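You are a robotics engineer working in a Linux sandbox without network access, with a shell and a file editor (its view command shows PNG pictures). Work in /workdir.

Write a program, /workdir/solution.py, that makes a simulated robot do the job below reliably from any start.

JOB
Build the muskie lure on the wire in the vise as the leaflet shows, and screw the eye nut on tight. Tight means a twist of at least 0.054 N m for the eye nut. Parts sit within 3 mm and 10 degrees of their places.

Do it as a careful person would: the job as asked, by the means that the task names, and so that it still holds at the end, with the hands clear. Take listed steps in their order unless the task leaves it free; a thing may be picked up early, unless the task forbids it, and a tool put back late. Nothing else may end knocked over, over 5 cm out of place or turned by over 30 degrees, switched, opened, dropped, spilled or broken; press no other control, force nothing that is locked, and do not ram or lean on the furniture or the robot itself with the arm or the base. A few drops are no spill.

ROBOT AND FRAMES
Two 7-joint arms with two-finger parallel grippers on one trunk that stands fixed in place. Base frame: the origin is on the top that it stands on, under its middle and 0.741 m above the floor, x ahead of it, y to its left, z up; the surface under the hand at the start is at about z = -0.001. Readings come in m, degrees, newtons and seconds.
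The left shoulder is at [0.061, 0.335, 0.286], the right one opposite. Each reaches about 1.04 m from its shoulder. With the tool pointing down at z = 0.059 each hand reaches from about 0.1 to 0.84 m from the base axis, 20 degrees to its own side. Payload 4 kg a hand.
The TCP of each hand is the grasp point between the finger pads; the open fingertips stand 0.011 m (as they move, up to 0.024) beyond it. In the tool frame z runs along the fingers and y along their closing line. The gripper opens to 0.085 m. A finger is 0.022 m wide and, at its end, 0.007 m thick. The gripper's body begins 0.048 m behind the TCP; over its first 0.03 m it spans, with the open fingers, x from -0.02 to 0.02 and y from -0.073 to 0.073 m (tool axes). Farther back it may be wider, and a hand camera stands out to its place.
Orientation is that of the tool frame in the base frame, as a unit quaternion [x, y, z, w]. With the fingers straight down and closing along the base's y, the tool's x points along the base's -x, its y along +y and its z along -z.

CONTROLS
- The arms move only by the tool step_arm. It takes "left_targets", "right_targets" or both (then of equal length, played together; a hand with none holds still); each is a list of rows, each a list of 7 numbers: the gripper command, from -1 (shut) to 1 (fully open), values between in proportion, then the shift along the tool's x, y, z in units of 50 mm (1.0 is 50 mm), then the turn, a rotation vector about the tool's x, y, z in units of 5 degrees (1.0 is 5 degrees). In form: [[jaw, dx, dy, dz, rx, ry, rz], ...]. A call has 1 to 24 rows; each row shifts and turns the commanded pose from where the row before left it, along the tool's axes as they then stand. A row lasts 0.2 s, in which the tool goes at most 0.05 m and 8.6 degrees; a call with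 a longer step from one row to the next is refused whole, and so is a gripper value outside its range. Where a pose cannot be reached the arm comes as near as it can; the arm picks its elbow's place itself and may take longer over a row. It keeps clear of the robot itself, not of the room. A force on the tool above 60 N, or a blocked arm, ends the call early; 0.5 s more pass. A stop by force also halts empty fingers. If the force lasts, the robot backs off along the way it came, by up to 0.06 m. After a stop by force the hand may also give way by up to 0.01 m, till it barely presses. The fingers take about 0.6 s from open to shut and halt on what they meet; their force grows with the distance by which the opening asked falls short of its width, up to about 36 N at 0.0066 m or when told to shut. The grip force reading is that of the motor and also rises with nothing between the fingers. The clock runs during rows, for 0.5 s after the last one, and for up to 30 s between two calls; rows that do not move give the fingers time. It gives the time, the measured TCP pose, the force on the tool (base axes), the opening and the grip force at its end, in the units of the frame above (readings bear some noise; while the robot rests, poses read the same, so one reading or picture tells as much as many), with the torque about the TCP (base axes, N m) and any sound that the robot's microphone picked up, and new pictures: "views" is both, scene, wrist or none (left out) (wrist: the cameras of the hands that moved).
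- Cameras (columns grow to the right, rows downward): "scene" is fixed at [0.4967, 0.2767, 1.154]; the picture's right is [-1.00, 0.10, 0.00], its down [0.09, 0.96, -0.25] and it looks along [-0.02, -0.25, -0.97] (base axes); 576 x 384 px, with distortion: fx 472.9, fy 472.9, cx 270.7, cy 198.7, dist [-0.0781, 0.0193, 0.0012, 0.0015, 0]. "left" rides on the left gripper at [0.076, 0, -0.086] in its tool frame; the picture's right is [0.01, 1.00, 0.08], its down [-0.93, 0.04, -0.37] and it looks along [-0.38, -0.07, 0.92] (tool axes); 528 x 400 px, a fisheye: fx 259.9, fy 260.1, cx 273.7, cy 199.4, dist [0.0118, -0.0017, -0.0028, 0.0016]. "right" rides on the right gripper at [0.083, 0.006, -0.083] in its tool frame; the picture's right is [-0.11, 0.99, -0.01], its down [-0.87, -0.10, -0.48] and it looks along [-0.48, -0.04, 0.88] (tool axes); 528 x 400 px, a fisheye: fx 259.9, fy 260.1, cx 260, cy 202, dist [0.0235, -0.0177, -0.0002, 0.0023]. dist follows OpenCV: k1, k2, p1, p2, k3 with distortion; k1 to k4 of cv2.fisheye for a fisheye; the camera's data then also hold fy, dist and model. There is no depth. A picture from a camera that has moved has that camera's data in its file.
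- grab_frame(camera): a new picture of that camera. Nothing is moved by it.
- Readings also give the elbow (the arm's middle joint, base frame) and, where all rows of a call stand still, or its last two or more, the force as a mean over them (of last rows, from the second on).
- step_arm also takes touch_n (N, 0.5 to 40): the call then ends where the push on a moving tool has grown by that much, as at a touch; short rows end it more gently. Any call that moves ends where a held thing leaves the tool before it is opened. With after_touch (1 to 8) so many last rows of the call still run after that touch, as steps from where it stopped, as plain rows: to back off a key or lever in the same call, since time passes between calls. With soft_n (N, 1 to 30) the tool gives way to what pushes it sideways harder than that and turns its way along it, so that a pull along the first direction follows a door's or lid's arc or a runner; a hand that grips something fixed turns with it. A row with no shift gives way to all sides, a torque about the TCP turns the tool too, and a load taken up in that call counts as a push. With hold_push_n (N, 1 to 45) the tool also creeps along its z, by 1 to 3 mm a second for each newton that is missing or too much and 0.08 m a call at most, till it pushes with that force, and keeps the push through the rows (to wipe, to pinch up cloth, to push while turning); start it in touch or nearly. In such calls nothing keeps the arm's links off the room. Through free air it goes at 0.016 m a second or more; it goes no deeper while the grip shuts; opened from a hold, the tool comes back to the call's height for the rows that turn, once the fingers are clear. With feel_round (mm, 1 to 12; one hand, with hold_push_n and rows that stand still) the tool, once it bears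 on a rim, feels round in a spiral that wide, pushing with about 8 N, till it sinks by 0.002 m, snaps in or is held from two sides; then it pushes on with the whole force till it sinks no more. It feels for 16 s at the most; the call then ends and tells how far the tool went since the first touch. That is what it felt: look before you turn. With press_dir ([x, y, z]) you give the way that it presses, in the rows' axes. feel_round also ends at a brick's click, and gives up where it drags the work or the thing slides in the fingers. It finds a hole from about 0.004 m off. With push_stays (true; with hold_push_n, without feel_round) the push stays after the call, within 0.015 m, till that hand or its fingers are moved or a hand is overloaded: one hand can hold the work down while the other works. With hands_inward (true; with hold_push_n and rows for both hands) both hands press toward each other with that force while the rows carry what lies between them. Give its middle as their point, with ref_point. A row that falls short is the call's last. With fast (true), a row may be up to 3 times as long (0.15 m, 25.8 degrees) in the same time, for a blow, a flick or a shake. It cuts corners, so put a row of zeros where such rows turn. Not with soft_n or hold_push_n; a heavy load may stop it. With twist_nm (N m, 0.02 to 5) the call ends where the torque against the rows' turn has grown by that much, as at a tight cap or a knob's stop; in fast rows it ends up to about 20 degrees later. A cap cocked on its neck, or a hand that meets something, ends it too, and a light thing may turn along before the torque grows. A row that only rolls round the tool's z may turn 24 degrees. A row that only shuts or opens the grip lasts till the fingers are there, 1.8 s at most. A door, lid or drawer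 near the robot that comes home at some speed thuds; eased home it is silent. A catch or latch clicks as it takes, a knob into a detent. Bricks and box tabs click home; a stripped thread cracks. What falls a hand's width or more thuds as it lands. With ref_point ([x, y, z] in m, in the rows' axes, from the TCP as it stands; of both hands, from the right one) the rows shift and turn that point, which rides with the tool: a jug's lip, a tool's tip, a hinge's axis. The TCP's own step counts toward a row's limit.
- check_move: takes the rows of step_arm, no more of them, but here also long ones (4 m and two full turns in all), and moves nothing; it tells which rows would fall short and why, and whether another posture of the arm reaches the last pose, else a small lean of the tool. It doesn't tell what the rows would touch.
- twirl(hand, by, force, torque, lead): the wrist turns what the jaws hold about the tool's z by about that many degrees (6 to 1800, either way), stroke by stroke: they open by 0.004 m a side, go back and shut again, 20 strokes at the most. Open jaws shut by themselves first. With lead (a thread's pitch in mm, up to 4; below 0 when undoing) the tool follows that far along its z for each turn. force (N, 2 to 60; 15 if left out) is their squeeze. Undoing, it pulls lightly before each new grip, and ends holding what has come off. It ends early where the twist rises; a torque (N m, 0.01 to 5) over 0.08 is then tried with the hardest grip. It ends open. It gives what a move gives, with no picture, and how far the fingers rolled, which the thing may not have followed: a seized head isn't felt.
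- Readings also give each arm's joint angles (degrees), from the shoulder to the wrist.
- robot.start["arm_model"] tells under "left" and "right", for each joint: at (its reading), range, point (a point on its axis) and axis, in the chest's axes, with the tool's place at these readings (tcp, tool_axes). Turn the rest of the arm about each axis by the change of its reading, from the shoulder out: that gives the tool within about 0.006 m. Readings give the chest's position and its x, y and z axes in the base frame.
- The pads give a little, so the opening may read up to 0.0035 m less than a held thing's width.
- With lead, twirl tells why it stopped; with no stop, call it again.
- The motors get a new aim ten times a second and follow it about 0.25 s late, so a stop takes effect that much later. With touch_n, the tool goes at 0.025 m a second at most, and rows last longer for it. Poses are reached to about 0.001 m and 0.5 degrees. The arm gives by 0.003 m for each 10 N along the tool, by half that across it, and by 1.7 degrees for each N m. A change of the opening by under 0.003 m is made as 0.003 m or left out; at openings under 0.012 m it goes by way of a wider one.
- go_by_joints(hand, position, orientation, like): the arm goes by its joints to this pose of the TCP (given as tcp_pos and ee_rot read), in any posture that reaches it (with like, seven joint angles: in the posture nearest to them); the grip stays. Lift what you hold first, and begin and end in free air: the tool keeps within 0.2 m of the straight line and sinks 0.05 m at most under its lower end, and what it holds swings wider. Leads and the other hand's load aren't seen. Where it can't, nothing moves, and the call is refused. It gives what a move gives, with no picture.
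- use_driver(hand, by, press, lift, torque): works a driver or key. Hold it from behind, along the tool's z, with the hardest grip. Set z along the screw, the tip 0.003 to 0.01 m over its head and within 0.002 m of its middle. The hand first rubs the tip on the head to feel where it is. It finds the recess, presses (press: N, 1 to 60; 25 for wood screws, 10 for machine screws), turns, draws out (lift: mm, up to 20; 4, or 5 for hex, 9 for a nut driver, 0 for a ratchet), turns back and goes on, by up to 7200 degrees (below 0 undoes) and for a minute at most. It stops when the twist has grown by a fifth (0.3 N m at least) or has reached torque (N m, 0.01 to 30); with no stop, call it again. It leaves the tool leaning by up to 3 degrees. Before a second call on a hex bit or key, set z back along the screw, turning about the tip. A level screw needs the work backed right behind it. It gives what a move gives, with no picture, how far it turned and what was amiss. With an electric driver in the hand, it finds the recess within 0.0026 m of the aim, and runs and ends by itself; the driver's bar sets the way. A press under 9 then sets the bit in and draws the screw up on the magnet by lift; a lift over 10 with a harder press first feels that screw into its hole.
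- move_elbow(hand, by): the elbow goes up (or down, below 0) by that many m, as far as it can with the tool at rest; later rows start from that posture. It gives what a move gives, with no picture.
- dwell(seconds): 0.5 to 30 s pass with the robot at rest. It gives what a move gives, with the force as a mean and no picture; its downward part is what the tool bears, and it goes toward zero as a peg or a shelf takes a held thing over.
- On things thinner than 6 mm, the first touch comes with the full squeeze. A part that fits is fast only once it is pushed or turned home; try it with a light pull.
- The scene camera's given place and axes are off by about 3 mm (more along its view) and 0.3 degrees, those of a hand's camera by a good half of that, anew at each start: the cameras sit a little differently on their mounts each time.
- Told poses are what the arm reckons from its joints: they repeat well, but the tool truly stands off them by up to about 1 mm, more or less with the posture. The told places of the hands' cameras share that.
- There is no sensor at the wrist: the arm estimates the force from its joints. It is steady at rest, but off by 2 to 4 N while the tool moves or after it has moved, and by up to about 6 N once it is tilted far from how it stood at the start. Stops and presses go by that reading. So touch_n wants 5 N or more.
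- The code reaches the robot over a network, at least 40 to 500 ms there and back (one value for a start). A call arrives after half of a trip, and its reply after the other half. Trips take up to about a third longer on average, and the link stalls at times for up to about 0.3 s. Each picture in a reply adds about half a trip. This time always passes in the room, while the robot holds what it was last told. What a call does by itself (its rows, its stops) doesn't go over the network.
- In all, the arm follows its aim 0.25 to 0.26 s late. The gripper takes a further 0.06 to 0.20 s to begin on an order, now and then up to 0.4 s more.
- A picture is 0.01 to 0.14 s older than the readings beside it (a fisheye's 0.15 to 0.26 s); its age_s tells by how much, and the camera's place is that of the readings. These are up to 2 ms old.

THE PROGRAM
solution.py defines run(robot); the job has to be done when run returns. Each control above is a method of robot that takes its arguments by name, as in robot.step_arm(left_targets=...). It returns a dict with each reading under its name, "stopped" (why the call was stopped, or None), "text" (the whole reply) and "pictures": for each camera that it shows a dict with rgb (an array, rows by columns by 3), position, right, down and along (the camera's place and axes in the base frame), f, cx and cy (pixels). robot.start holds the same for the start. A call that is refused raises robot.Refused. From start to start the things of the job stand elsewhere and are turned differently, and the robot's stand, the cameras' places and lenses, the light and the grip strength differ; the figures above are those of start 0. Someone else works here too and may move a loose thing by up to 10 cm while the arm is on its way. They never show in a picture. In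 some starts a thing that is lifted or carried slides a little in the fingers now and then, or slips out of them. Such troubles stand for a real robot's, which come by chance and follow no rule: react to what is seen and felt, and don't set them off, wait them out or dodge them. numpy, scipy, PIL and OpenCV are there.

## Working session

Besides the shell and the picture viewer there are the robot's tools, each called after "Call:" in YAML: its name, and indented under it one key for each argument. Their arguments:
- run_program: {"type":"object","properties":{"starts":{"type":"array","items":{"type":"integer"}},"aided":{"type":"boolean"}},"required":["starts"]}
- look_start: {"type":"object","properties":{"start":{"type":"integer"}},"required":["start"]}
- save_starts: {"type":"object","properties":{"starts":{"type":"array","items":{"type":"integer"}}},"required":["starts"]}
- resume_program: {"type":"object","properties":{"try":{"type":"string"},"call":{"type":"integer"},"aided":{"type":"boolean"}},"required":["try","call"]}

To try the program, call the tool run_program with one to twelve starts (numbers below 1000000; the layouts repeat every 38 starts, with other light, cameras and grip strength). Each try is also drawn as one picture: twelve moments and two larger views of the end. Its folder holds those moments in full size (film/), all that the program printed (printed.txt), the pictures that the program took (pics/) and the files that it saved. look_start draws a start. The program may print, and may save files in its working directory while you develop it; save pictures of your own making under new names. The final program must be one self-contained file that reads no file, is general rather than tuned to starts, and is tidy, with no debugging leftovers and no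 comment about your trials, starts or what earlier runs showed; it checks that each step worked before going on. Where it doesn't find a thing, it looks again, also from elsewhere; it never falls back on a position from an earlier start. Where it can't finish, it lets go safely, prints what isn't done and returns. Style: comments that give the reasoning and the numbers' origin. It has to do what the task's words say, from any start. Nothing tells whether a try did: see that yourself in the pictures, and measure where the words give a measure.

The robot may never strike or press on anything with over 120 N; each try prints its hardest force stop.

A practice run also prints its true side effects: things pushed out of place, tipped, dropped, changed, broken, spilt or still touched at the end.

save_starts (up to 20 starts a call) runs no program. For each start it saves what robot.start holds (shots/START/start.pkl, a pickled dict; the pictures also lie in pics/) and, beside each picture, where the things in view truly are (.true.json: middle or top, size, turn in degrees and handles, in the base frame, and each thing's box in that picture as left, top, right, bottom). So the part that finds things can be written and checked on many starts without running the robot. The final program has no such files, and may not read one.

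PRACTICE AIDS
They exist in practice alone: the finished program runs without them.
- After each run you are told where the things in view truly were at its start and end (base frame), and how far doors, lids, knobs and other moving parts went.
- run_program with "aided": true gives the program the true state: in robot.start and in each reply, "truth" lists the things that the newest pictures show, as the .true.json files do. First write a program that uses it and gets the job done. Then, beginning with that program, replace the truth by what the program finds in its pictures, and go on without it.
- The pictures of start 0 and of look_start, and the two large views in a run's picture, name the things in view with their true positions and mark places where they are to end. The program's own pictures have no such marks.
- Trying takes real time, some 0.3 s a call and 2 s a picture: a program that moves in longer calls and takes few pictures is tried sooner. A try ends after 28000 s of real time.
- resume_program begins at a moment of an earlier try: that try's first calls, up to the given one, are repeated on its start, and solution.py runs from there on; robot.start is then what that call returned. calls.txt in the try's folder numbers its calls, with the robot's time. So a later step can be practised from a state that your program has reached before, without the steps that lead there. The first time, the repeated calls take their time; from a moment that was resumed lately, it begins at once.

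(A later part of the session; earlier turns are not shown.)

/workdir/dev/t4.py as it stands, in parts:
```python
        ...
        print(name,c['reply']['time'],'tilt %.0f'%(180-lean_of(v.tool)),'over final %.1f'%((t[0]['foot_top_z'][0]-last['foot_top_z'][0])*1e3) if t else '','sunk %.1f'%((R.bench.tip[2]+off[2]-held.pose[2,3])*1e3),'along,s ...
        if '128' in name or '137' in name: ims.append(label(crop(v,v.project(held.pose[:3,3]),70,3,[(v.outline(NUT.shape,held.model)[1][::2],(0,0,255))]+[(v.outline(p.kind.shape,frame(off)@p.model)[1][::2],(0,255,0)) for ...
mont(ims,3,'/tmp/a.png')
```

Call:
run_program:
  starts: [140,141,180,143,144,145,146,109,148,149,150,151]
  aided: true

```text
start 140: the program ran to its end; ended at 1988 s after 844 calls; force stops 0; side effects: none; picture: runs/032_start140/film.png
truly, at the start (base frame, m): green bead middle [0.105, -0.059, 0.005], turned -20.0 degrees; small copper propeller middle [0.222, 0.368, 0.004], turned 83.0 degrees; brass bead middle [0.034, 0.061, 0.004], turned -5.0 degrees; spotted lure body middle [0.309, -0.314, 0.032], turned 145.0 degrees; brass bead middle [0.08, -0.146, 0.004], turned -24.0 degrees; lure head middle [0.384, 0.277, 0.026], turned 133.0 degrees; large steel propeller middle [0.194, 0.145, 0.004], turned 166.0 degrees; eye nut middle [0.37, 0.167, 0.017], turned -113.0 degrees; peg board middle [0.368, 0.226, 0.009], turned -94.0 degrees; peg board middle [0.267, -0.132, 0.019], turned -121.0 degrees; lure leaflet middle [0.583, -0.258, 0.142], turned -75.0 degrees
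truly, at the end (base frame, m): green bead middle [0.23, 0.03, 0.045], turned 10.0 degrees; small copper propeller middle [0.23, 0.03, 0.058], turned -91.0 degrees; brass bead middle [0.23, 0.03, 0.069], turned 91.0 degrees; spotted lure body middle [0.23, 0.03, 0.107], turned 111.0 degrees; brass bead middle [0.23, 0.03, 0.146], turned -38.0 degrees; lure head middle [0.23, 0.029, 0.166], turned 174.0 degrees; large steel propeller middle [0.23, 0.029, 0.186], turned 86.0 degrees; eye nut middle [0.23, 0.03, 0.208], turned 171.0 degrees
survey 134 size 0.955 table -0.0021 vise [0.2309 0.0291] 86.5 []
196 green l 44  c5
288 coppe r 12  c1
  325 set_down {'stopped': 'stopped (right hand): the held thing left the tool; the commanded pose is now the measured one', 
At 325 s: the right arm was stopped: stopped (right hand): the held thing left the tool; the commanded pose is now the measured one.
451 coppe r 25  c4
   laid, lean 0
537 coppe l -44  c8
634 brass r 57  c10
  652 pick {'right hand out of reach, approached as far as the arm can': "row 1 (row 1: the arm would meet the robot's bo
  672 set_down {'right hand out of reach, approached as far as the arm can': "row 11 (row 11: the arm would meet the robot's 
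  674 set_down {'right hand out of reach, approached as far as the arm can': "row 1 (row 1: the arm would meet the robot's bo
   laid, lean 0
720 brass r 53  c4
809 spott l -44  c4
881 brass l 25  c3
958 red h r 25  c3
1018 steel r 12  c3
1088 eye n r 35  c6
   sunk -0.6
   sunk -0.3
   sunk -0.2
   sunk 0.7
  1174 thread {'heard': 'thud'}
At 1178 s: the eye nut does not show in its place on the wire.
1277 eye n r 0 (1, 11, 11) c3
   laid, lean 103
1367 eye n l 44  c4
   sunk 3.1
  1833 stroke {'stopped': 'the grip shut on nothing'}
1884 rolled 2278 ['S', 81, 'S', 1, 'S']
   askew -7 0
The lure is built and its eye nut is tight.

start 141: the program ran to its end; ended at 978 s after 537 calls; force stops 0; side effects: none; picture: runs/032_start141/film.png
truly, at the start (base frame, m): green bead middle [0.433, -0.171, 0.001], turned -123.0 degrees; small copper propeller middle [0.147, 0.034, 0.013], turned 98.0 degrees; brass bead middle [0.336, 0.019, -0.001], turned 22.0 degrees; spotted lure body middle [0.737, 0.022, 0.027], turned 17.0 degrees; brass bead middle [0.528, -0.046, 0.012], turned -110.0 degrees; lure head middle [0.42, 0.081, 0.008], turned -162.0 degrees; large steel propeller middle [0.531, 0.161, 0.0], turned 75.0 degrees; eye nut middle [0.158, -0.152, -0.001], turned 139.0 degrees
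truly, at the end (base frame, m): green bead middle [0.398, -0.027, 0.04], turned -91.0 degrees; small copper propeller middle [0.398, -0.027, 0.052], turned 13.0 degrees; spotted lure body middle [0.398, -0.026, 0.1], turned -28.0 degrees; lure head middle [0.399, -0.027, 0.157], turned -177.0 degrees; large steel propeller middle [0.398, -0.026, 0.176], turned 11.0 degrees; eye nut middle [0.398, -0.027, 0.198], turned -170.0 degrees; end porch window middle [0.553, 0.695, 0.929], turned to 0.0 degrees (shut 0.0, open 80.0)
truly, parts that move: end porch window turns from 0 (shut) to 80 (open) degrees: 0 at the start, 0 to 0 on the way, 0 at the end
survey 94 size 0.931 table -0.0066 vise [ 0.398  -0.0268] 12.4 []
144 green l 53  c3
198 coppe l -44  c7
254 brass l 53  c6
302 spott l 25  c3
364 brass r 35  c3
405 red h r 25  c2
459 steel l 25  c2
508 eye n l 57  c5
   sunk 1.0
   sunk 2.0
944 rolled 2380 [180, 11, 'S', 2, 'S']
The lure is built and its eye nut is tight.

start 180: the program ran to its end; ended at 1516 s after 793 calls; force stops 0; side effects: none; picture: runs/032_start180/film.png
truly, at the start (base frame, m): green bead middle [0.621, 0.09, 0.002], turned 95.0 degrees; small copper propeller middle [0.579, 0.22, 0.001], turned -21.0 degrees; brass bead middle [0.665, 0.186, 0.001], turned 142.0 degrees; spotted lure body middle [0.421, -0.005, 0.032], turned -106.0 degrees; brass bead middle [0.513, 0.162, 0.011], turned -179.0 degrees; lure head middle [0.666, 0.048, 0.011], turned -92.0 degrees; large steel propeller middle [0.337, -0.035, 0.001], turned -136.0 degrees; eye nut middle [0.725, -0.063, 0.001], turned 106.0 degrees; lure leaflet middle [0.426, -0.182, 0.124], turned -172.0 degrees; peg board middle [0.34, 0.1, 0.017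], turned -165.0 degrees
truly, at the end (base frame, m): small copper propeller middle [0.55, 0.145, 0.06], turned 11.0 degrees; brass bead middle [0.55, 0.144, 0.157], turned 139.0 degrees; spotted lure body middle [0.55, 0.145, 0.115], turned -76.0 degrees; lure head middle [0.549, 0.144, 0.179], turned -113.0 degrees; large steel propeller middle [0.549, 0.144, 0.201], turned -170.0 degrees; eye nut middle [0.55, 0.145, 0.226], turned 106.0 degrees
survey 83 size 1.047 table -0.0051 vise [0.5499 0.1443] 10.5 []
127 green l -44  c6
197 coppe r 53  c6
   askew -12 57
280 brass r 57  c5
355 spott l 0  c3
406 brass l 25  c2
454 red h l 0  c2
503 steel l 12  c3
563 eye n r 12  c1
   laid, lean 103
659 eye n l 44  c4
   sunk -0.8
   sunk -0.7
   sunk -0.6
   sunk -0.9
   sunk -1.2
   sunk 1.1
   sunk -0.5
   sunk -0.5
At 765 s: the eye nut does not go onto the wire.
   laid, lean 103
893 eye n l 44  c4
  907 pick {'stopped': 'stopped in row 4 (left hand): the held thing left the tool; the commanded pose is now the measure
At 907 s: the left arm was stopped: stopped in row 4 (left hand): the held thing left the tool; the commanded pose is now the measured one.
996 eye n r 44  c4
   sunk 2.0
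1469 rolled 2568 [180, 2, 'S', 2, 'S']
The lure is built and its eye nut is tight.

start 143: the program ran to its end; ended at 3649 s after 1363 calls; force stops 0; side effects: none; picture: runs/032_start143/film.png
truly, at the start (base frame, m): green bead middle [0.339, -0.075, 0.002], turned -28.0 degrees; small copper propeller middle [0.353, 0.085, 0.001], turned 3.0 degrees; brass bead middle [0.407, 0.2, 0.001], turned 4.0 degrees; spotted lure body middle [0.161, 0.033, 0.032], turned -155.0 degrees; brass bead middle [0.065, -0.246, 0.001], turned 151.0 degrees; lure head middle [0.181, 0.153, 0.011], turned -2.0 degrees; large steel propeller middle [0.432, -0.104, 0.001], turned -61.0 degrees; eye nut middle [0.267, 0.188, 0.001], turned 74.0 degrees; lure leaflet middle [0.59, -0.146, 0.136], turned -97.0 degrees; peg board middle [0.227, -0.17, 0.017], turned -95.0 degrees; peg board middle [0.27, 0.306, 0.007], turned -121.0 degrees
truly, at the end (base frame, m): small copper propeller middle [0.237, 0.065, 0.06], turned -96.0 degrees; brass bead middle [0.237, 0.064, 0.157], turned 50.0 degrees; spotted lure body middle [0.237, 0.064, 0.114], turned -145.0 degrees; lure head middle [0.237, 0.065, 0.179], turned -12.0 degrees; large steel propeller middle [0.238, 0.064, 0.201], turned -97.0 degrees; eye nut middle [0.719, 0.227, 0.001], turned -173.0 degrees
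survey 113 size 1.050 table -0.0058 vise [0.2385 0.0645] 82.7 []
180 green l 57  c4
256 coppe l -44  c10
   askew -9 -44
349 brass l 53  c9
443 spott r 0  c3
500 brass r 25  c2
559 red h r 0  c2
630 steel l 0  c3
719 eye n r 0 (1, -3.5, 11) c16
  774 set_down {'stopped': 'stopped (right hand): the held thing left the tool; the commanded pose is now the measured one', 
At 774 s: the right arm was stopped: stopped (right hand): the held thing left the tool; the commanded pose is now the measured one.
At 1197 s: the eye nut is not to be seen.
At 1626 s: the eye nut is not to be seen.
At 2015 s: the eye nut is not to be seen.
At 2420 s: the eye nut is not to be seen.
At 2841 s: the eye nut is not to be seen.
At 3242 s: the eye nut is not to be seen.
At 3628 s: the eye nut is not to be seen.
Not done: 8 attempts at one step have failed. Parts not on the wire: eye nut.

start 144: the program ran to its end; ended at 1177 s after 679 calls; force stops 0; side effects: none; picture: runs/032_start144/film.png
truly, at the start (base frame, m): green bead middle [0.5, 0.114, 0.006], turned 175.0 degrees; small copper propeller middle [0.668, -0.019, 0.005], turned -126.0 degrees; spotted lure body middle [0.684, -0.081, 0.033], turned 139.0 degrees; lure head middle [0.795, -0.017, 0.027], turned 158.0 degrees; large steel propeller middle [0.577, 0.016, 0.005], turned -44.0 degrees; eye nut middle [0.674, 0.082, 0.004], turned 117.0 degrees; lure leaflet middle [0.359, -0.193, 0.139], turned 171.0 degrees; peg board middle [0.395, 0.019, 0.019], turned 166.0 degrees
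truly, at the end (base frame, m): small copper propeller middle [0.614, 0.056, 0.059], turned -1.0 degrees; spotted lure body middle [0.614, 0.057, 0.108], turned 141.0 degrees; lure head middle [0.613, 0.056, 0.167], turned 123.0 degrees; large steel propeller middle [0.613, 0.056, 0.187], turned -1.0 degrees; eye nut middle [0.613, 0.056, 0.21], turned -71.0 degrees
survey 66 size 0.959 table -0.0017 vise [0.6134 0.056 ] -1.8 []
113 eye n l 0  c2
   laid, lean 103
174 steel r -3 (0, -3.5, 11) c13
   laid, lean 1
230 green l 57  c3
287 coppe r 0  c4
   laid, lean 0
364 coppe r 44  c5
423 brass r 44  c4
470 spott r 44  c3
   sunk 3.2
   sunk 2.5
542 brass l 25  c3
581 red h l 35  c3
  replan steel propeller
644 steel r 25  c3
700 eye n l 35  c6
   sunk -0.5
   sunk -0.2
   sunk 2.3
  1089 stroke {'stopped': 'the grip shut on nothing'}
1138 rolled 2123 ['S', 60, 'S', 0, 'S']
The lure is built and its eye nut is tight.

start 145: the program ran to its end; ended at 1458 s after 711 calls; force stops 0; side effects: none; picture: runs/032_start145/film.png
truly, at the start (base frame, m): green bead middle [0.841, 0.021, 0.0], turned -109.0 degrees; small copper propeller middle [0.407, 0.009, -0.001], turned 108.0 degrees; brass bead middle [0.197, -0.037, 0.013], turned -56.0 degrees; spotted lure body middle [0.722, -0.211, 0.028], turned 161.0 degrees; brass bead middle [0.694, 0.022, -0.001], turned -83.0 degrees; lure head middle [0.555, 0.1, 0.008], turned 69.0 degrees; large steel propeller middle [0.533, -0.133, -0.001], turned -137.0 degrees; eye nut middle [0.433, -0.119, -0.001], turned -176.0 degrees
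truly, at the end (base frame, m): small copper propeller middle [0.527, -0.043, 0.054], turned 1.0 degrees; spotted lure body middle [0.527, -0.042, 0.104], turned -167.0 degrees; lure head middle [0.527, -0.042, 0.164], turned 72.0 degrees; large steel propeller middle [0.527, -0.042, 0.185], turned -177.0 degrees; eye nut middle [0.527, -0.043, 0.208], turned -103.0 degrees
survey 92 size 0.972 table -0.0069 vise [ 0.5272 -0.0418] 2.2 []
143 green l 57  c5
221 coppe r 44  c6
  235 pick {'stopped': 'stopped in row 6 (right hand): the held thing left the tool; the commanded pose is now the measur
At 235 s: the right arm was stopped: stopped in row 6 (right hand): the held thing left the tool; the commanded pose is now the measured one.
336 coppe l 44  c5
397 brass l 44  c4
   sunk 2.5
479 spott r -44  c3
   sunk 2.4
548 brass l 25  c2
  563 hover {'stopped': 'stopped (left hand): the held thing left the tool; the commanded pose is now the measured one', '
At 563 s: the left arm was stopped: stopped (left hand): the held thing left the tool; the commanded pose is now the measured one.
656 brass l 44  c5
702 red h l 25  c2
761 steel l 25  c2
At 782 s: the steel propeller does not sit squarely in the jaws.
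   laid, lean 0
919 steel l 25  c3
992 eye n r 57  c8
   sunk 3.1
  1370 stroke {'stopped': 'the grip shut on nothing'}
1407 rolled 2073 ['S', 1, 'S', 2, 'S']
The lure is built and its eye nut is tight.

start 146: the program ran to its end; ended at 1244 s after 635 calls; force stops 0; side effects: none; picture: runs/032_start146/film.png
truly, at the start (base frame, m): green bead middle [0.251, -0.215, 0.006], turned 96.0 degrees; small copper propeller middle [0.273, 0.128, 0.01], turned 67.0 degrees; brass bead middle [0.156, 0.092, 0.004], turned -148.0 degrees; spotted lure body middle [0.313, -0.139, 0.048], turned -17.0 degrees; brass bead middle [0.164, -0.241, 0.004], turned 33.0 degrees; lure head middle [0.398, 0.394, 0.014], turned -176.0 degrees; large steel propeller middle [0.205, 0.007, 0.005], turned -86.0 degrees; eye nut middle [0.309, 0.366, 0.004], turned 149.0 degrees; peg board middle [0.316, 0.254, 0.01], turned -99.0 degrees; lure leaflet middle [0.625, -0.2, 0.126], turned -88.0 degrees; peg board middle [0.333, -0.139, 0.02], turned -124.0 degrees
truly, at the end (base frame, m): small copper propeller middle [0.284, 0.081, 0.06], turned 82.0 degrees; brass bead middle [0.284, 0.081, 0.072], turned -149.0 degrees; spotted lure body middle [0.284, 0.082, 0.112], turned -23.0 degrees; brass bead middle [0.285, 0.081, 0.152], turned 38.0 degrees; lure head middle [0.284, 0.081, 0.173], turned -139.0 degrees; large steel propeller middle [0.285, 0.081, 0.194], turned -99.0 degrees; eye nut middle [0.285, 0.081, 0.217], turned -133.0 degrees
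survey 134 size 0.992 table -0.0013 vise [0.2846 0.0811] 81.3 []
178 coppe r 0 (0, 2.5, 2.5) c8
   laid, lean 17
239 green r 61  c9
309 coppe l 0  c1
   laid, lean 0
378 coppe l 44  c6
469 brass r 44  c5
539 spott l -44  c4
593 brass l 25  c3
654 red h r 25  c2
712 steel l -12  c4
763 eye n l 57  c6
   sunk 1.9
1205 rolled 2354 [180, 134, 'S', 2, 'S']
The lure is built and its eye nut is tight.

start 109: the program ran to its end; ended at 1061 s after 546 calls; force stops 0; side effects: none; picture: runs/032_start109/film.png
truly, at the start (base frame, m): green bead middle [0.644, -0.182, 0.013], turned -64.0 degrees; small copper propeller middle [0.622, -0.279, 0.002], turned 10.0 degrees; brass bead middle [0.542, -0.175, 0.002], turned 64.0 degrees; spotted lure body middle [0.877, -0.13, 0.046], turned 176.0 degrees; brass bead middle [0.821, -0.152, 0.016], turned -75.0 degrees; lure head middle [0.564, -0.047, 0.011], turned -25.0 degrees; large steel propeller middle [0.66, -0.058, 0.002], turned -28.0 degrees; eye nut middle [0.418, -0.072, 0.016], turned 18.0 degrees; peg board middle [0.414, -0.044, 0.007], turned -34.0 degrees; yellow enamel can middle [0.209, 0.324, 0.023], turned 77.0 degrees
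truly, at the end (base frame, m): green bead middle [0.621, -0.161, 0.046], turned 3.0 degrees; small copper propeller middle [0.62, -0.161, 0.059], turned -12.0 degrees; brass bead middle [0.62, -0.162, 0.071], turned 54.0 degrees; spotted lure body middle [0.621, -0.161, 0.112], turned -148.0 degrees; brass bead middle [0.621, -0.162, 0.154], turned -54.0 degrees; lure head middle [0.62, -0.161, 0.175], turned -1.0 degrees; large steel propeller middle [0.621, -0.161, 0.196], turned -12.0 degrees; eye nut middle [0.62, -0.161, 0.221], turned -74.0 degrees
survey 81 size 1.023 table -0.0048 vise [ 0.6207 -0.161 ] 169.6 []
120 green r -12 (0, -2.5, 2.5) c11
  137 pick {'right hand out of reach, approached as far as the arm can': 'row 12 (row 12: joint 6 at its end (1 is at the
   laid, lean 0
183 green r 57  c4
250 coppe l 53  c6
310 brass l 57  c4
373 spott r 53  c3
425 brass r 25  c3
476 red h r 0  c2
542 steel r 25  c2
596 eye n r 44  c4
   sunk 3.0
1017 rolled 2274 [180, 31, 'S', 0, 'S']
The lure is built and its eye nut is tight.

start 148: the program ran to its end; ended at 2798 s after 1317 calls; force stops 0; side effects: none; picture: runs/032_start148/film.png
truly, at the start (base frame, m): green bead middle [0.441, 0.003, -0.002], turned -12.0 degrees; small copper propeller middle [0.129, 0.002, 0.012], turned -72.0 degrees; brass bead middle [0.225, -0.196, -0.004], turned -87.0 degrees; spotted lure body middle [0.67, -0.11, 0.043], turned 177.0 degrees; brass bead middle [0.754, -0.099, -0.004], turned -161.0 degrees; lure head middle [0.284, 0.064, 0.007], turned -115.0 degrees; large steel propeller middle [0.357, 0.043, -0.003], turned 134.0 degrees; eye nut middle [0.135, -0.183, -0.004], turned 97.0 degrees; lure leaflet middle [0.74, 0.192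, 0.129], turned -2.0 degrees; peg board middle [0.616, -0.064, 0.013], turned -26.0 degrees; peg board middle [0.186, -0.04, 0.002], turned -8.0 degrees
truly, at the end (base frame, m): green bead middle [0.419, -0.1, 0.043], turned -15.0 degrees; small copper propeller middle [0.418, -0.099, 0.057], turned 176.0 degrees; brass bead middle [0.418, -0.1, 0.069], turned -123.0 degrees; spotted lure body middle [0.419, -0.1, 0.112], turned 158.0 degrees; brass bead middle [0.419, -0.1, 0.155], turned -125.0 degrees; lure head middle [0.418, -0.1, 0.177], turned -167.0 degrees; large steel propeller middle [0.419, -0.1, 0.2], turned 174.0 degrees; eye nut middle [0.418, -0.1, 0.225], turned 16.0 degrees
survey 89 size 1.065 table -0.0099 vise [ 0.4191 -0.1003] 175.2 []
143 green l 57  c4
222 coppe r -25  c14
  266 set_down {'stopped': 'stopped in row 6 (right hand): the held thing left the tool; the commanded pose is now the measur
At 266 s: the right arm was stopped: stopped in row 6 (right hand): the held thing left the tool; the commanded pose is now the measured one.
352 coppe l 0  c1
   laid, lean 44
  replan copper propeller
450 coppe r 0  c1
   laid, lean 44
  replan copper propeller
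557 coppe l 0  c1
   laid, lean 26
647 coppe r 0  c1
   laid, lean 26
  replan copper propeller
761 coppe l 25  c2
   laid, lean 27
  replan copper propeller
876 coppe r 0  c0
   laid, lean 44
961 coppe r 0  c1
   laid, lean 26
1058 coppe l 25  c2
   laid, lean 27
At 1118 s: no grip on the copper propeller leads onto the wire.
1212 coppe r 0  c0
   laid, lean 26
  replan copper propeller
1321 coppe r -25  c2
  1370 set_down {'stopped': 'stopped (right hand): the held thing left the tool; the commanded pose is now the measured one', 
At 1370 s: the right arm was stopped: stopped (right hand): the held thing left the tool; the commanded pose is now the measured one.
1462 coppe r 0  c1
   laid, lean 26
  replan copper propeller
1560 coppe l -35  c2
   laid, lean 28
  replan copper propeller
1660 coppe l 0  c1
   laid, lean 44
1743 coppe r 0  c1
   laid, lean 26
At 1833 s: the copper propeller is not where it was seen.
1928 coppe l 44  c5
2001 brass r 57  c4
2070 spott l -44  c3
2127 brass r 25  c3
2182 red h r 0  c2
   sunk 4.1
   sunk 4.2
   sunk 2.0
2267 steel r 25  c2
2331 eye n l 44  c4
   sunk 3.2
2747 rolled 2247 [180, 71, 'S', 2, 'S']
The lure is built and its eye nut is tight.

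start 149: the program ran to its end; ended at 1401 s after 629 calls; force stops 0; side effects: none; picture: runs/032_start149/film.png
truly, at the start (base frame, m): green bead middle [0.699, 0.06, -0.001], turned 97.0 degrees; small copper propeller middle [0.663, -0.202, -0.002], turned 119.0 degrees; brass bead middle [0.676, -0.039, 0.007], turned -115.0 degrees; spotted lure body middle [0.644, 0.014, 0.027], turned -179.0 degrees; brass bead middle [0.744, 0.081, -0.003], turned -36.0 degrees; lure head middle [0.862, 0.024, 0.007], turned -88.0 degrees; large steel propeller middle [0.378, -0.066, 0.012], turned -179.0 degrees; eye nut middle [0.601, 0.004, -0.003], turned 30.0 degrees; peg board middle [0.456, -0.008, 0.013], turned 176.0 degrees; lure leaflet middle [0.458, -0.379, 0.118], turned 176.0 degrees
truly, at the end (base frame, m): green bead middle [0.644, -0.04, 0.041], turned 58.0 degrees; small copper propeller middle [0.644, -0.041, 0.053], turned 167.0 degrees; spotted lure body middle [0.644, -0.041, 0.105], turned -177.0 degrees; lure head middle [0.644, -0.041, 0.165], turned -127.0 degrees; large steel propeller middle [0.643, -0.04, 0.186], turned 169.0 degrees; eye nut middle [0.644, -0.04, 0.209], turned 60.0 degrees
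survey 99 size 0.988 table -0.0085 vise [ 0.6436 -0.0399] 170.4 []
146 eye n r 35 (1, 11, 11) c8
   laid, lean 103
221 brass r -3 (0, -2.5, 2.5) c18
  240 pick {'right hand out of reach, approached as far as the arm can': 'row 11 (row 11: joint 4 at its end (1 is at the
   laid, lean 0
288 green l 53  c4
367 coppe r 44  c5
   askew -6 53
470 brass r 57  c4
550 spott l -44  c3
615 brass r 25  c3
680 red h l 35  c2
753 steel l 12  c3
830 eye n r 44  c4
   sunk 2.4
  1310 stroke {'stopped': 'the grip shut on nothing'}
1351 rolled 2540 ['S', 1, 'S', 1, 'S']
The lure is built and its eye nut is tight.

start 150: the program ran to its end; ended at 1365 s after 642 calls; force stops 0; side effects: none; picture: runs/032_start150/film.png
truly, at the start (base frame, m): green bead middle [0.183, -0.105, 0.015], turned 59.0 degrees; small copper propeller middle [0.334, 0.235, 0.001], turned -117.0 degrees; brass bead middle [0.425, 0.379, 0.0], turned -78.0 degrees; spotted lure body middle [0.243, 0.004, 0.042], turned 114.0 degrees; brass bead middle [0.376, 0.191, 0.0], turned 40.0 degrees; lure head middle [0.271, 0.148, 0.008], turned -86.0 degrees; large steel propeller middle [0.275, 0.057, 0.001], turned -165.0 degrees; eye nut middle [0.382, 0.368, 0.0], turned 153.0 degrees; lure leaflet middle [0.506, -0.098, 0.122], turned -103.0 degrees; peg board middle [0.201, -0.083, 0.015], turned -79.0 degrees
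truly, at the end (base frame, m): green bead middle [0.215, 0.15, 0.042], turned 67.0 degrees; small copper propeller middle [0.216, 0.151, 0.054], turned 79.0 degrees; brass bead middle [0.215, 0.15, 0.066], turned -108.0 degrees; spotted lure body middle [0.215, 0.151, 0.105], turned 168.0 degrees; brass bead middle [0.215, 0.15, 0.144], turned 53.0 degrees; lure head middle [0.216, 0.151, 0.163], turned 111.0 degrees; large steel propeller middle [0.216, 0.15, 0.184], turned -97.0 degrees; eye nut middle [0.215, 0.15, 0.206], turned -41.0 degrees
survey 120 size 0.962 table -0.0057 vise [0.2156 0.1499] 83.4 []
169 red h r -12 (0, -3.5, 11) c4
   laid, lean 104
240 green l 53  c7
292 coppe l 44  c8
   askew 10 -25
405 brass r 44  c6
466 spott r 35  c4
519 brass r 25  c2
582 red h l -12  c9
667 steel r 0  c4
738 eye n l 44  c6
   sunk 2.4
  1182 stroke {'stopped': 'the grip shut on nothing'}
1234 rolled 2505 ['S', 1, 'S', 2, 'S']
The lure is built and its eye nut is tight.
While the hands withdraw: the left arm finds no free way.
While the hands withdraw: the left arm finds no free way.

start 151: the program ran to its end; ended at 1245 s after 634 calls; force stops 0; side effects: none; picture: runs/032_start151/film.png
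truly, at the start (base frame, m): green bead middle [0.483, 0.177, 0.001], turned 99.0 degrees; small copper propeller middle [0.829, -0.058, 0.0], turned 133.0 degrees; brass bead middle [0.559, 0.023, 0.0], turned 175.0 degrees; spotted lure body middle [0.675, -0.062, 0.031], turned -64.0 degrees; brass bead middle [0.539, -0.124, 0.0], turned 154.0 degrees; lure head middle [0.692, 0.078, 0.01], turned -78.0 degrees; large steel propeller middle [0.571, 0.207, 0.0], turned -79.0 degrees; eye nut middle [0.849, 0.082, 0.014], turned 2.0 degrees; lure leaflet middle [0.48, -0.333, 0.12], turned 176.0 degrees; peg board middle [0.406, 0.019, 0.016], turned -147.0 degrees
truly, at the end (base frame, m): green bead middle [0.605, 0.091, 0.046], turned 129.0 degrees; small copper propeller middle [0.606, 0.091, 0.059], turned -179.0 degrees; brass bead middle [0.606, 0.091, 0.157], turned 164.0 degrees; spotted lure body middle [0.605, 0.092, 0.114], turned -63.0 degrees; brass bead middle [0.606, 0.092, 0.072], turned -174.0 degrees; lure head middle [0.606, 0.093, 0.179], turned -77.0 degrees; large steel propeller middle [0.605, 0.091, 0.201], turned 0.0 degrees; eye nut middle [0.606, 0.092, 0.226], turned 61.0 degrees
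survey 80 size 1.060 table -0.0080 vise [0.6062 0.0915] 1.0 []
134 green r 57  c4
203 coppe l 35  c10
268 brass l 57  c4
335 spott r -44  c3
   sunk 4.5
410 brass r 25  c3
469 red h l 0  c3
526 steel l 25  c3
594 eye n l -35  c7
  634 set_down {'left hand out of reach, approached as far as the arm can': 'row 8 (row 8: joint 7 at its end (1 is at the sh
  635 set_down {'left hand out of reach, approached as far as the arm can': 'row 2 (row 2: joint 7 at its end (1 is at the sh
  676 set_down {'heard': 'thud'}
  677 set_down {'left hand out of reach, approached as far as the arm can': 'row 5 (row 5: joint 7 at its end (1 is at the sh
   laid, lean 102
At 707 s: the eye nut is not where it was seen.
780 eye n l 57  c4
   sunk 2.7
1195 rolled 2275 [180, 31, 'S', 0, 'S']
The lure is built and its eye nut is tight.
```

```bash
cd /workdir/dev; sed -i "s/if '128' in name or '137' in name/if name[-3:] in ('140','180','144') and c['reply']['time']<1200 and not 725<c['reply']['time']*(name[-3:]=='180')<765/" t4.py; python t4.py 032 | cut -c10-140; grep '!!\|\[(' /tmp/fake_all.txt | cut -c1-330; wc -l /tmp/fake_all.txt
```

```text
109 639.4 tilt 59 over final 4.0 sunk 3.0 along,side,up [ 1.  -0.4 -0.6] el -1 nut err -0.5 steel err 0.1
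140 1137.7 tilt 69 over final 5.0 sunk -0.6 along,side,up [ 1.2 -0.4  2.8] el 12 nut err -1.0 steel err -1.0
140 1148.9 tilt 69 over final 4.0 sunk -0.3 along,side,up [0.4 0.3 2.7] el 12 nut err -0.4 steel err -1.1
140 1161.2 tilt 69 over final 4.0 sunk -0.3 along,side,up [-2.1  0.   3.2] el 12 nut err -0.6 steel err -1.3
140 1171.9 tilt 69 over final 5.0 sunk 0.7 along,side,up [2.6 0.2 1.2] el 12 nut err -2.4 steel err -1.1
140 1417.9 tilt 59 over final 3.0 sunk 3.2 along,side,up [ 0.6 -0.1 -0.7] el -0 nut err -0.3 steel err -0.5
141 544.9 tilt 46 over final 4.0 sunk 1.0 along,side,up [-0.3 -0.5  1.4] el -12 nut err 0.3 steel err 0.6
141 554.4 tilt 46 over final 3.0 sunk 2.0 along,side,up [-0.  -0.6  0.4] el -12 nut err 0.0 steel err 0.3
144 733.9 tilt 69 over final 4.0 sunk -0.5 along,side,up [ 0.8 -0.7  2.8] el 10 nut err -0.4 steel err -0.4
144 741.0 tilt 69 over final 4.0 sunk -0.2 along,side,up [0.9 0.1 2.5] el 10 nut err -0.6 steel err -0.4
144 749.6 tilt 70 over final 2.0 sunk 2.3 along,side,up [-2.1  0.2  0.5] el 10 nut err -0.2 steel err -0.4
145 1039.3 tilt 47 over final 3.0 sunk 3.1 along,side,up [ 0.2 -0.5 -0.7] el -13 nut err -0.5 steel err -0.3
146 801.9 tilt 46 over final 3.0 sunk 1.9 along,side,up [-0.6 -0.6  0.4] el -13 nut err 0.3 steel err -0.3
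148 2370.0 tilt 59 over final 4.0 sunk 3.2 along,side,up [-0.5  0.1 -0.8] el 1 nut err -0.1 steel err -0.6
149 879.0 tilt 59 over final 4.0 sunk 2.4 along,side,up [-0.1  1.1  0. ] el 1 nut err 0.3 steel err 0.3
150 786.3 tilt 59 over final 4.0 sunk 2.4 along,side,up [1.2 0.4 0. ] el -2 nut err -0.4 steel err -0.6
151 821.5 tilt 46 over final 3.0 sunk 2.8 along,side,up [ 0.3  0.1 -0.3] el -14 nut err 0.0 steel err 0.3
180 700.9 tilt 59 over final 5.0 sunk -0.8 along,side,up [-0.   0.2  3.2] el 2 nut err -0.1 steel err -0.1
180 709.6 tilt 59 over final 5.0 sunk -0.7 along,side,up [-0.   0.2  3.1] el 2 nut err -0.3 steel err -0.1
180 719.3 tilt 59 over final 5.0 sunk -0.6 along,side,up [-2.2  1.2  3.1] el 1 nut err 0.8 steel err 0.0
180 728.0 tilt 59 over final 5.0 sunk -0.8 along,side,up [ 2.2 -0.1  3.2] el 1 nut err 0.2 steel err 0.2
180 736.8 tilt 59 over final 6.0 sunk -1.2 along,side,up [ 0.4 -2.4  3.6] el 1 nut err 0.5 steel err 0.1
180 746.4 tilt 59 over final 4.0 sunk 1.1 along,side,up [0.  2.9 1.3] el 1 nut err 0.2 steel err 0.1
180 755.1 tilt 59 over final 5.0 sunk -0.5 along,side,up [-3.7 -0.1  3. ] el 1 nut err 0.8 steel err 0.1
180 764.1 tilt 59 over final 5.0 sunk -0.5 along,side,up [4.1 0.6 2.8] el 1 nut err 0.4 steel err -0.2
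180 1040.7 tilt 60 over final 4.0 sunk 2.0 along,side,up [1.4 2.1 0.4] el 1 nut err -1.2 steel err -0.4
2 | gre:L-44(6) cop:R44(8)f50 S-35 bra:R35(5) spo:L-44(3) bra:L25(3) red:R0(2) ste:L0(3) S0 eye:L57k15(9) S-44 S0 v4 T615 cpu31 [('short', 'right', ['thread'], array([  69.,   47.,    0.,   60.,   16.,  115., -158.]))]
11 cop:L61(6)> bra:L-9k12[p1 -2.5 2.5](19)> eye:R53[p1 11 11](6)> | gre:L44(4)f50 cop:L53(6) S44 bra:L44(4) spo:L53(3) bra:L25(3) red:L35(3) ste:L25(2) S0 eye:R35(5) S-44 S0 v4 T688 cpu59 [('short', 'left', ['pick'], array([ 12.,  70.,   1.,  12., -15., 104., -15.]))]
17 eye:R-3k30[p0 -3.5 11](9)> | gre:L0[p0 3.5 11](4)> gre:L57(4) cop:R0(0)> cop:L53(4) S-25 bra:R57(4) spo:L-12(4)f50 bra:R35(4) red:R25(3) ste:R-25k15(7)> ste:L25(2) S0 eye:R35k6(5) S70 S0 v4 T818 cpu270 [('link', 'right', ['stroke'], -4)]
29 | gre:L57(5) cop:L-44k15(10) S-44 bra:L53(9) spo:R0(3)f50 bra:R25(3) red:R0(2) ste:R25(3) S0 eye:R0k60[p1 -3.5 11](16)> eye:L0k31(6)> eye:L0k22(4)> eye:R0k20(4)> eye:R0k18(4)> eye:R0k16(3)> eye:R0k15(3)> eye:R0k13(3)> !!no grip on the eye nut leads onto the wire!! S-44 S0 v4 T821 cpu335 
32 cop:R0[p0 2.5 2.5](8)> | gre:L0(1)> gre:L57(4) cop:L0(1)> cop:L0(1)> cop:L0(1)> cop:L0(1)> cop:R0(1)> cop:R0(1)> cop:R0(1)> cop:R0(1)> !!no grip on the copper propeller leads onto the wire!! S-25 bra:L35(5) spo:L0(3)f50 bra:R25(3) red:R25(3) ste:L-12(4) S0 eye:L57(7) S-44 S0 v4 T872 cpu697 
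33 | gre:R-12[p0 -2.5 2.5](10)> gre:R57(4) cop:L57(6) S57 bra:R44(5) spo:R44(3) bra:L44(3) red:R0(2) ste:R25(2) S0 eye:R44(4) S-44 S44 v4 T604 cpu57 [('short', 'right', ['pick'], array([ 14.,  62.,   1.,  18.,  -0., 112.,   1.]))]
35 bra:R-12[p0 -2.5 2.5](10)> eye:R-35k15[p1 11 11](8)> | gre:L57(4) cop:R44(6) S57 bra:R53(4) spo:L-44(3) bra:R25(3) red:L44(2) ste:L12(4) S0 eye:R35(5) S-44 S0 v4 T647 cpu54 [('short', 'right', ['pick'], array([ 19.,  68.,   2.,   7., -14., 108., -82.]))]
38 /tmp/fake_all.txt
```

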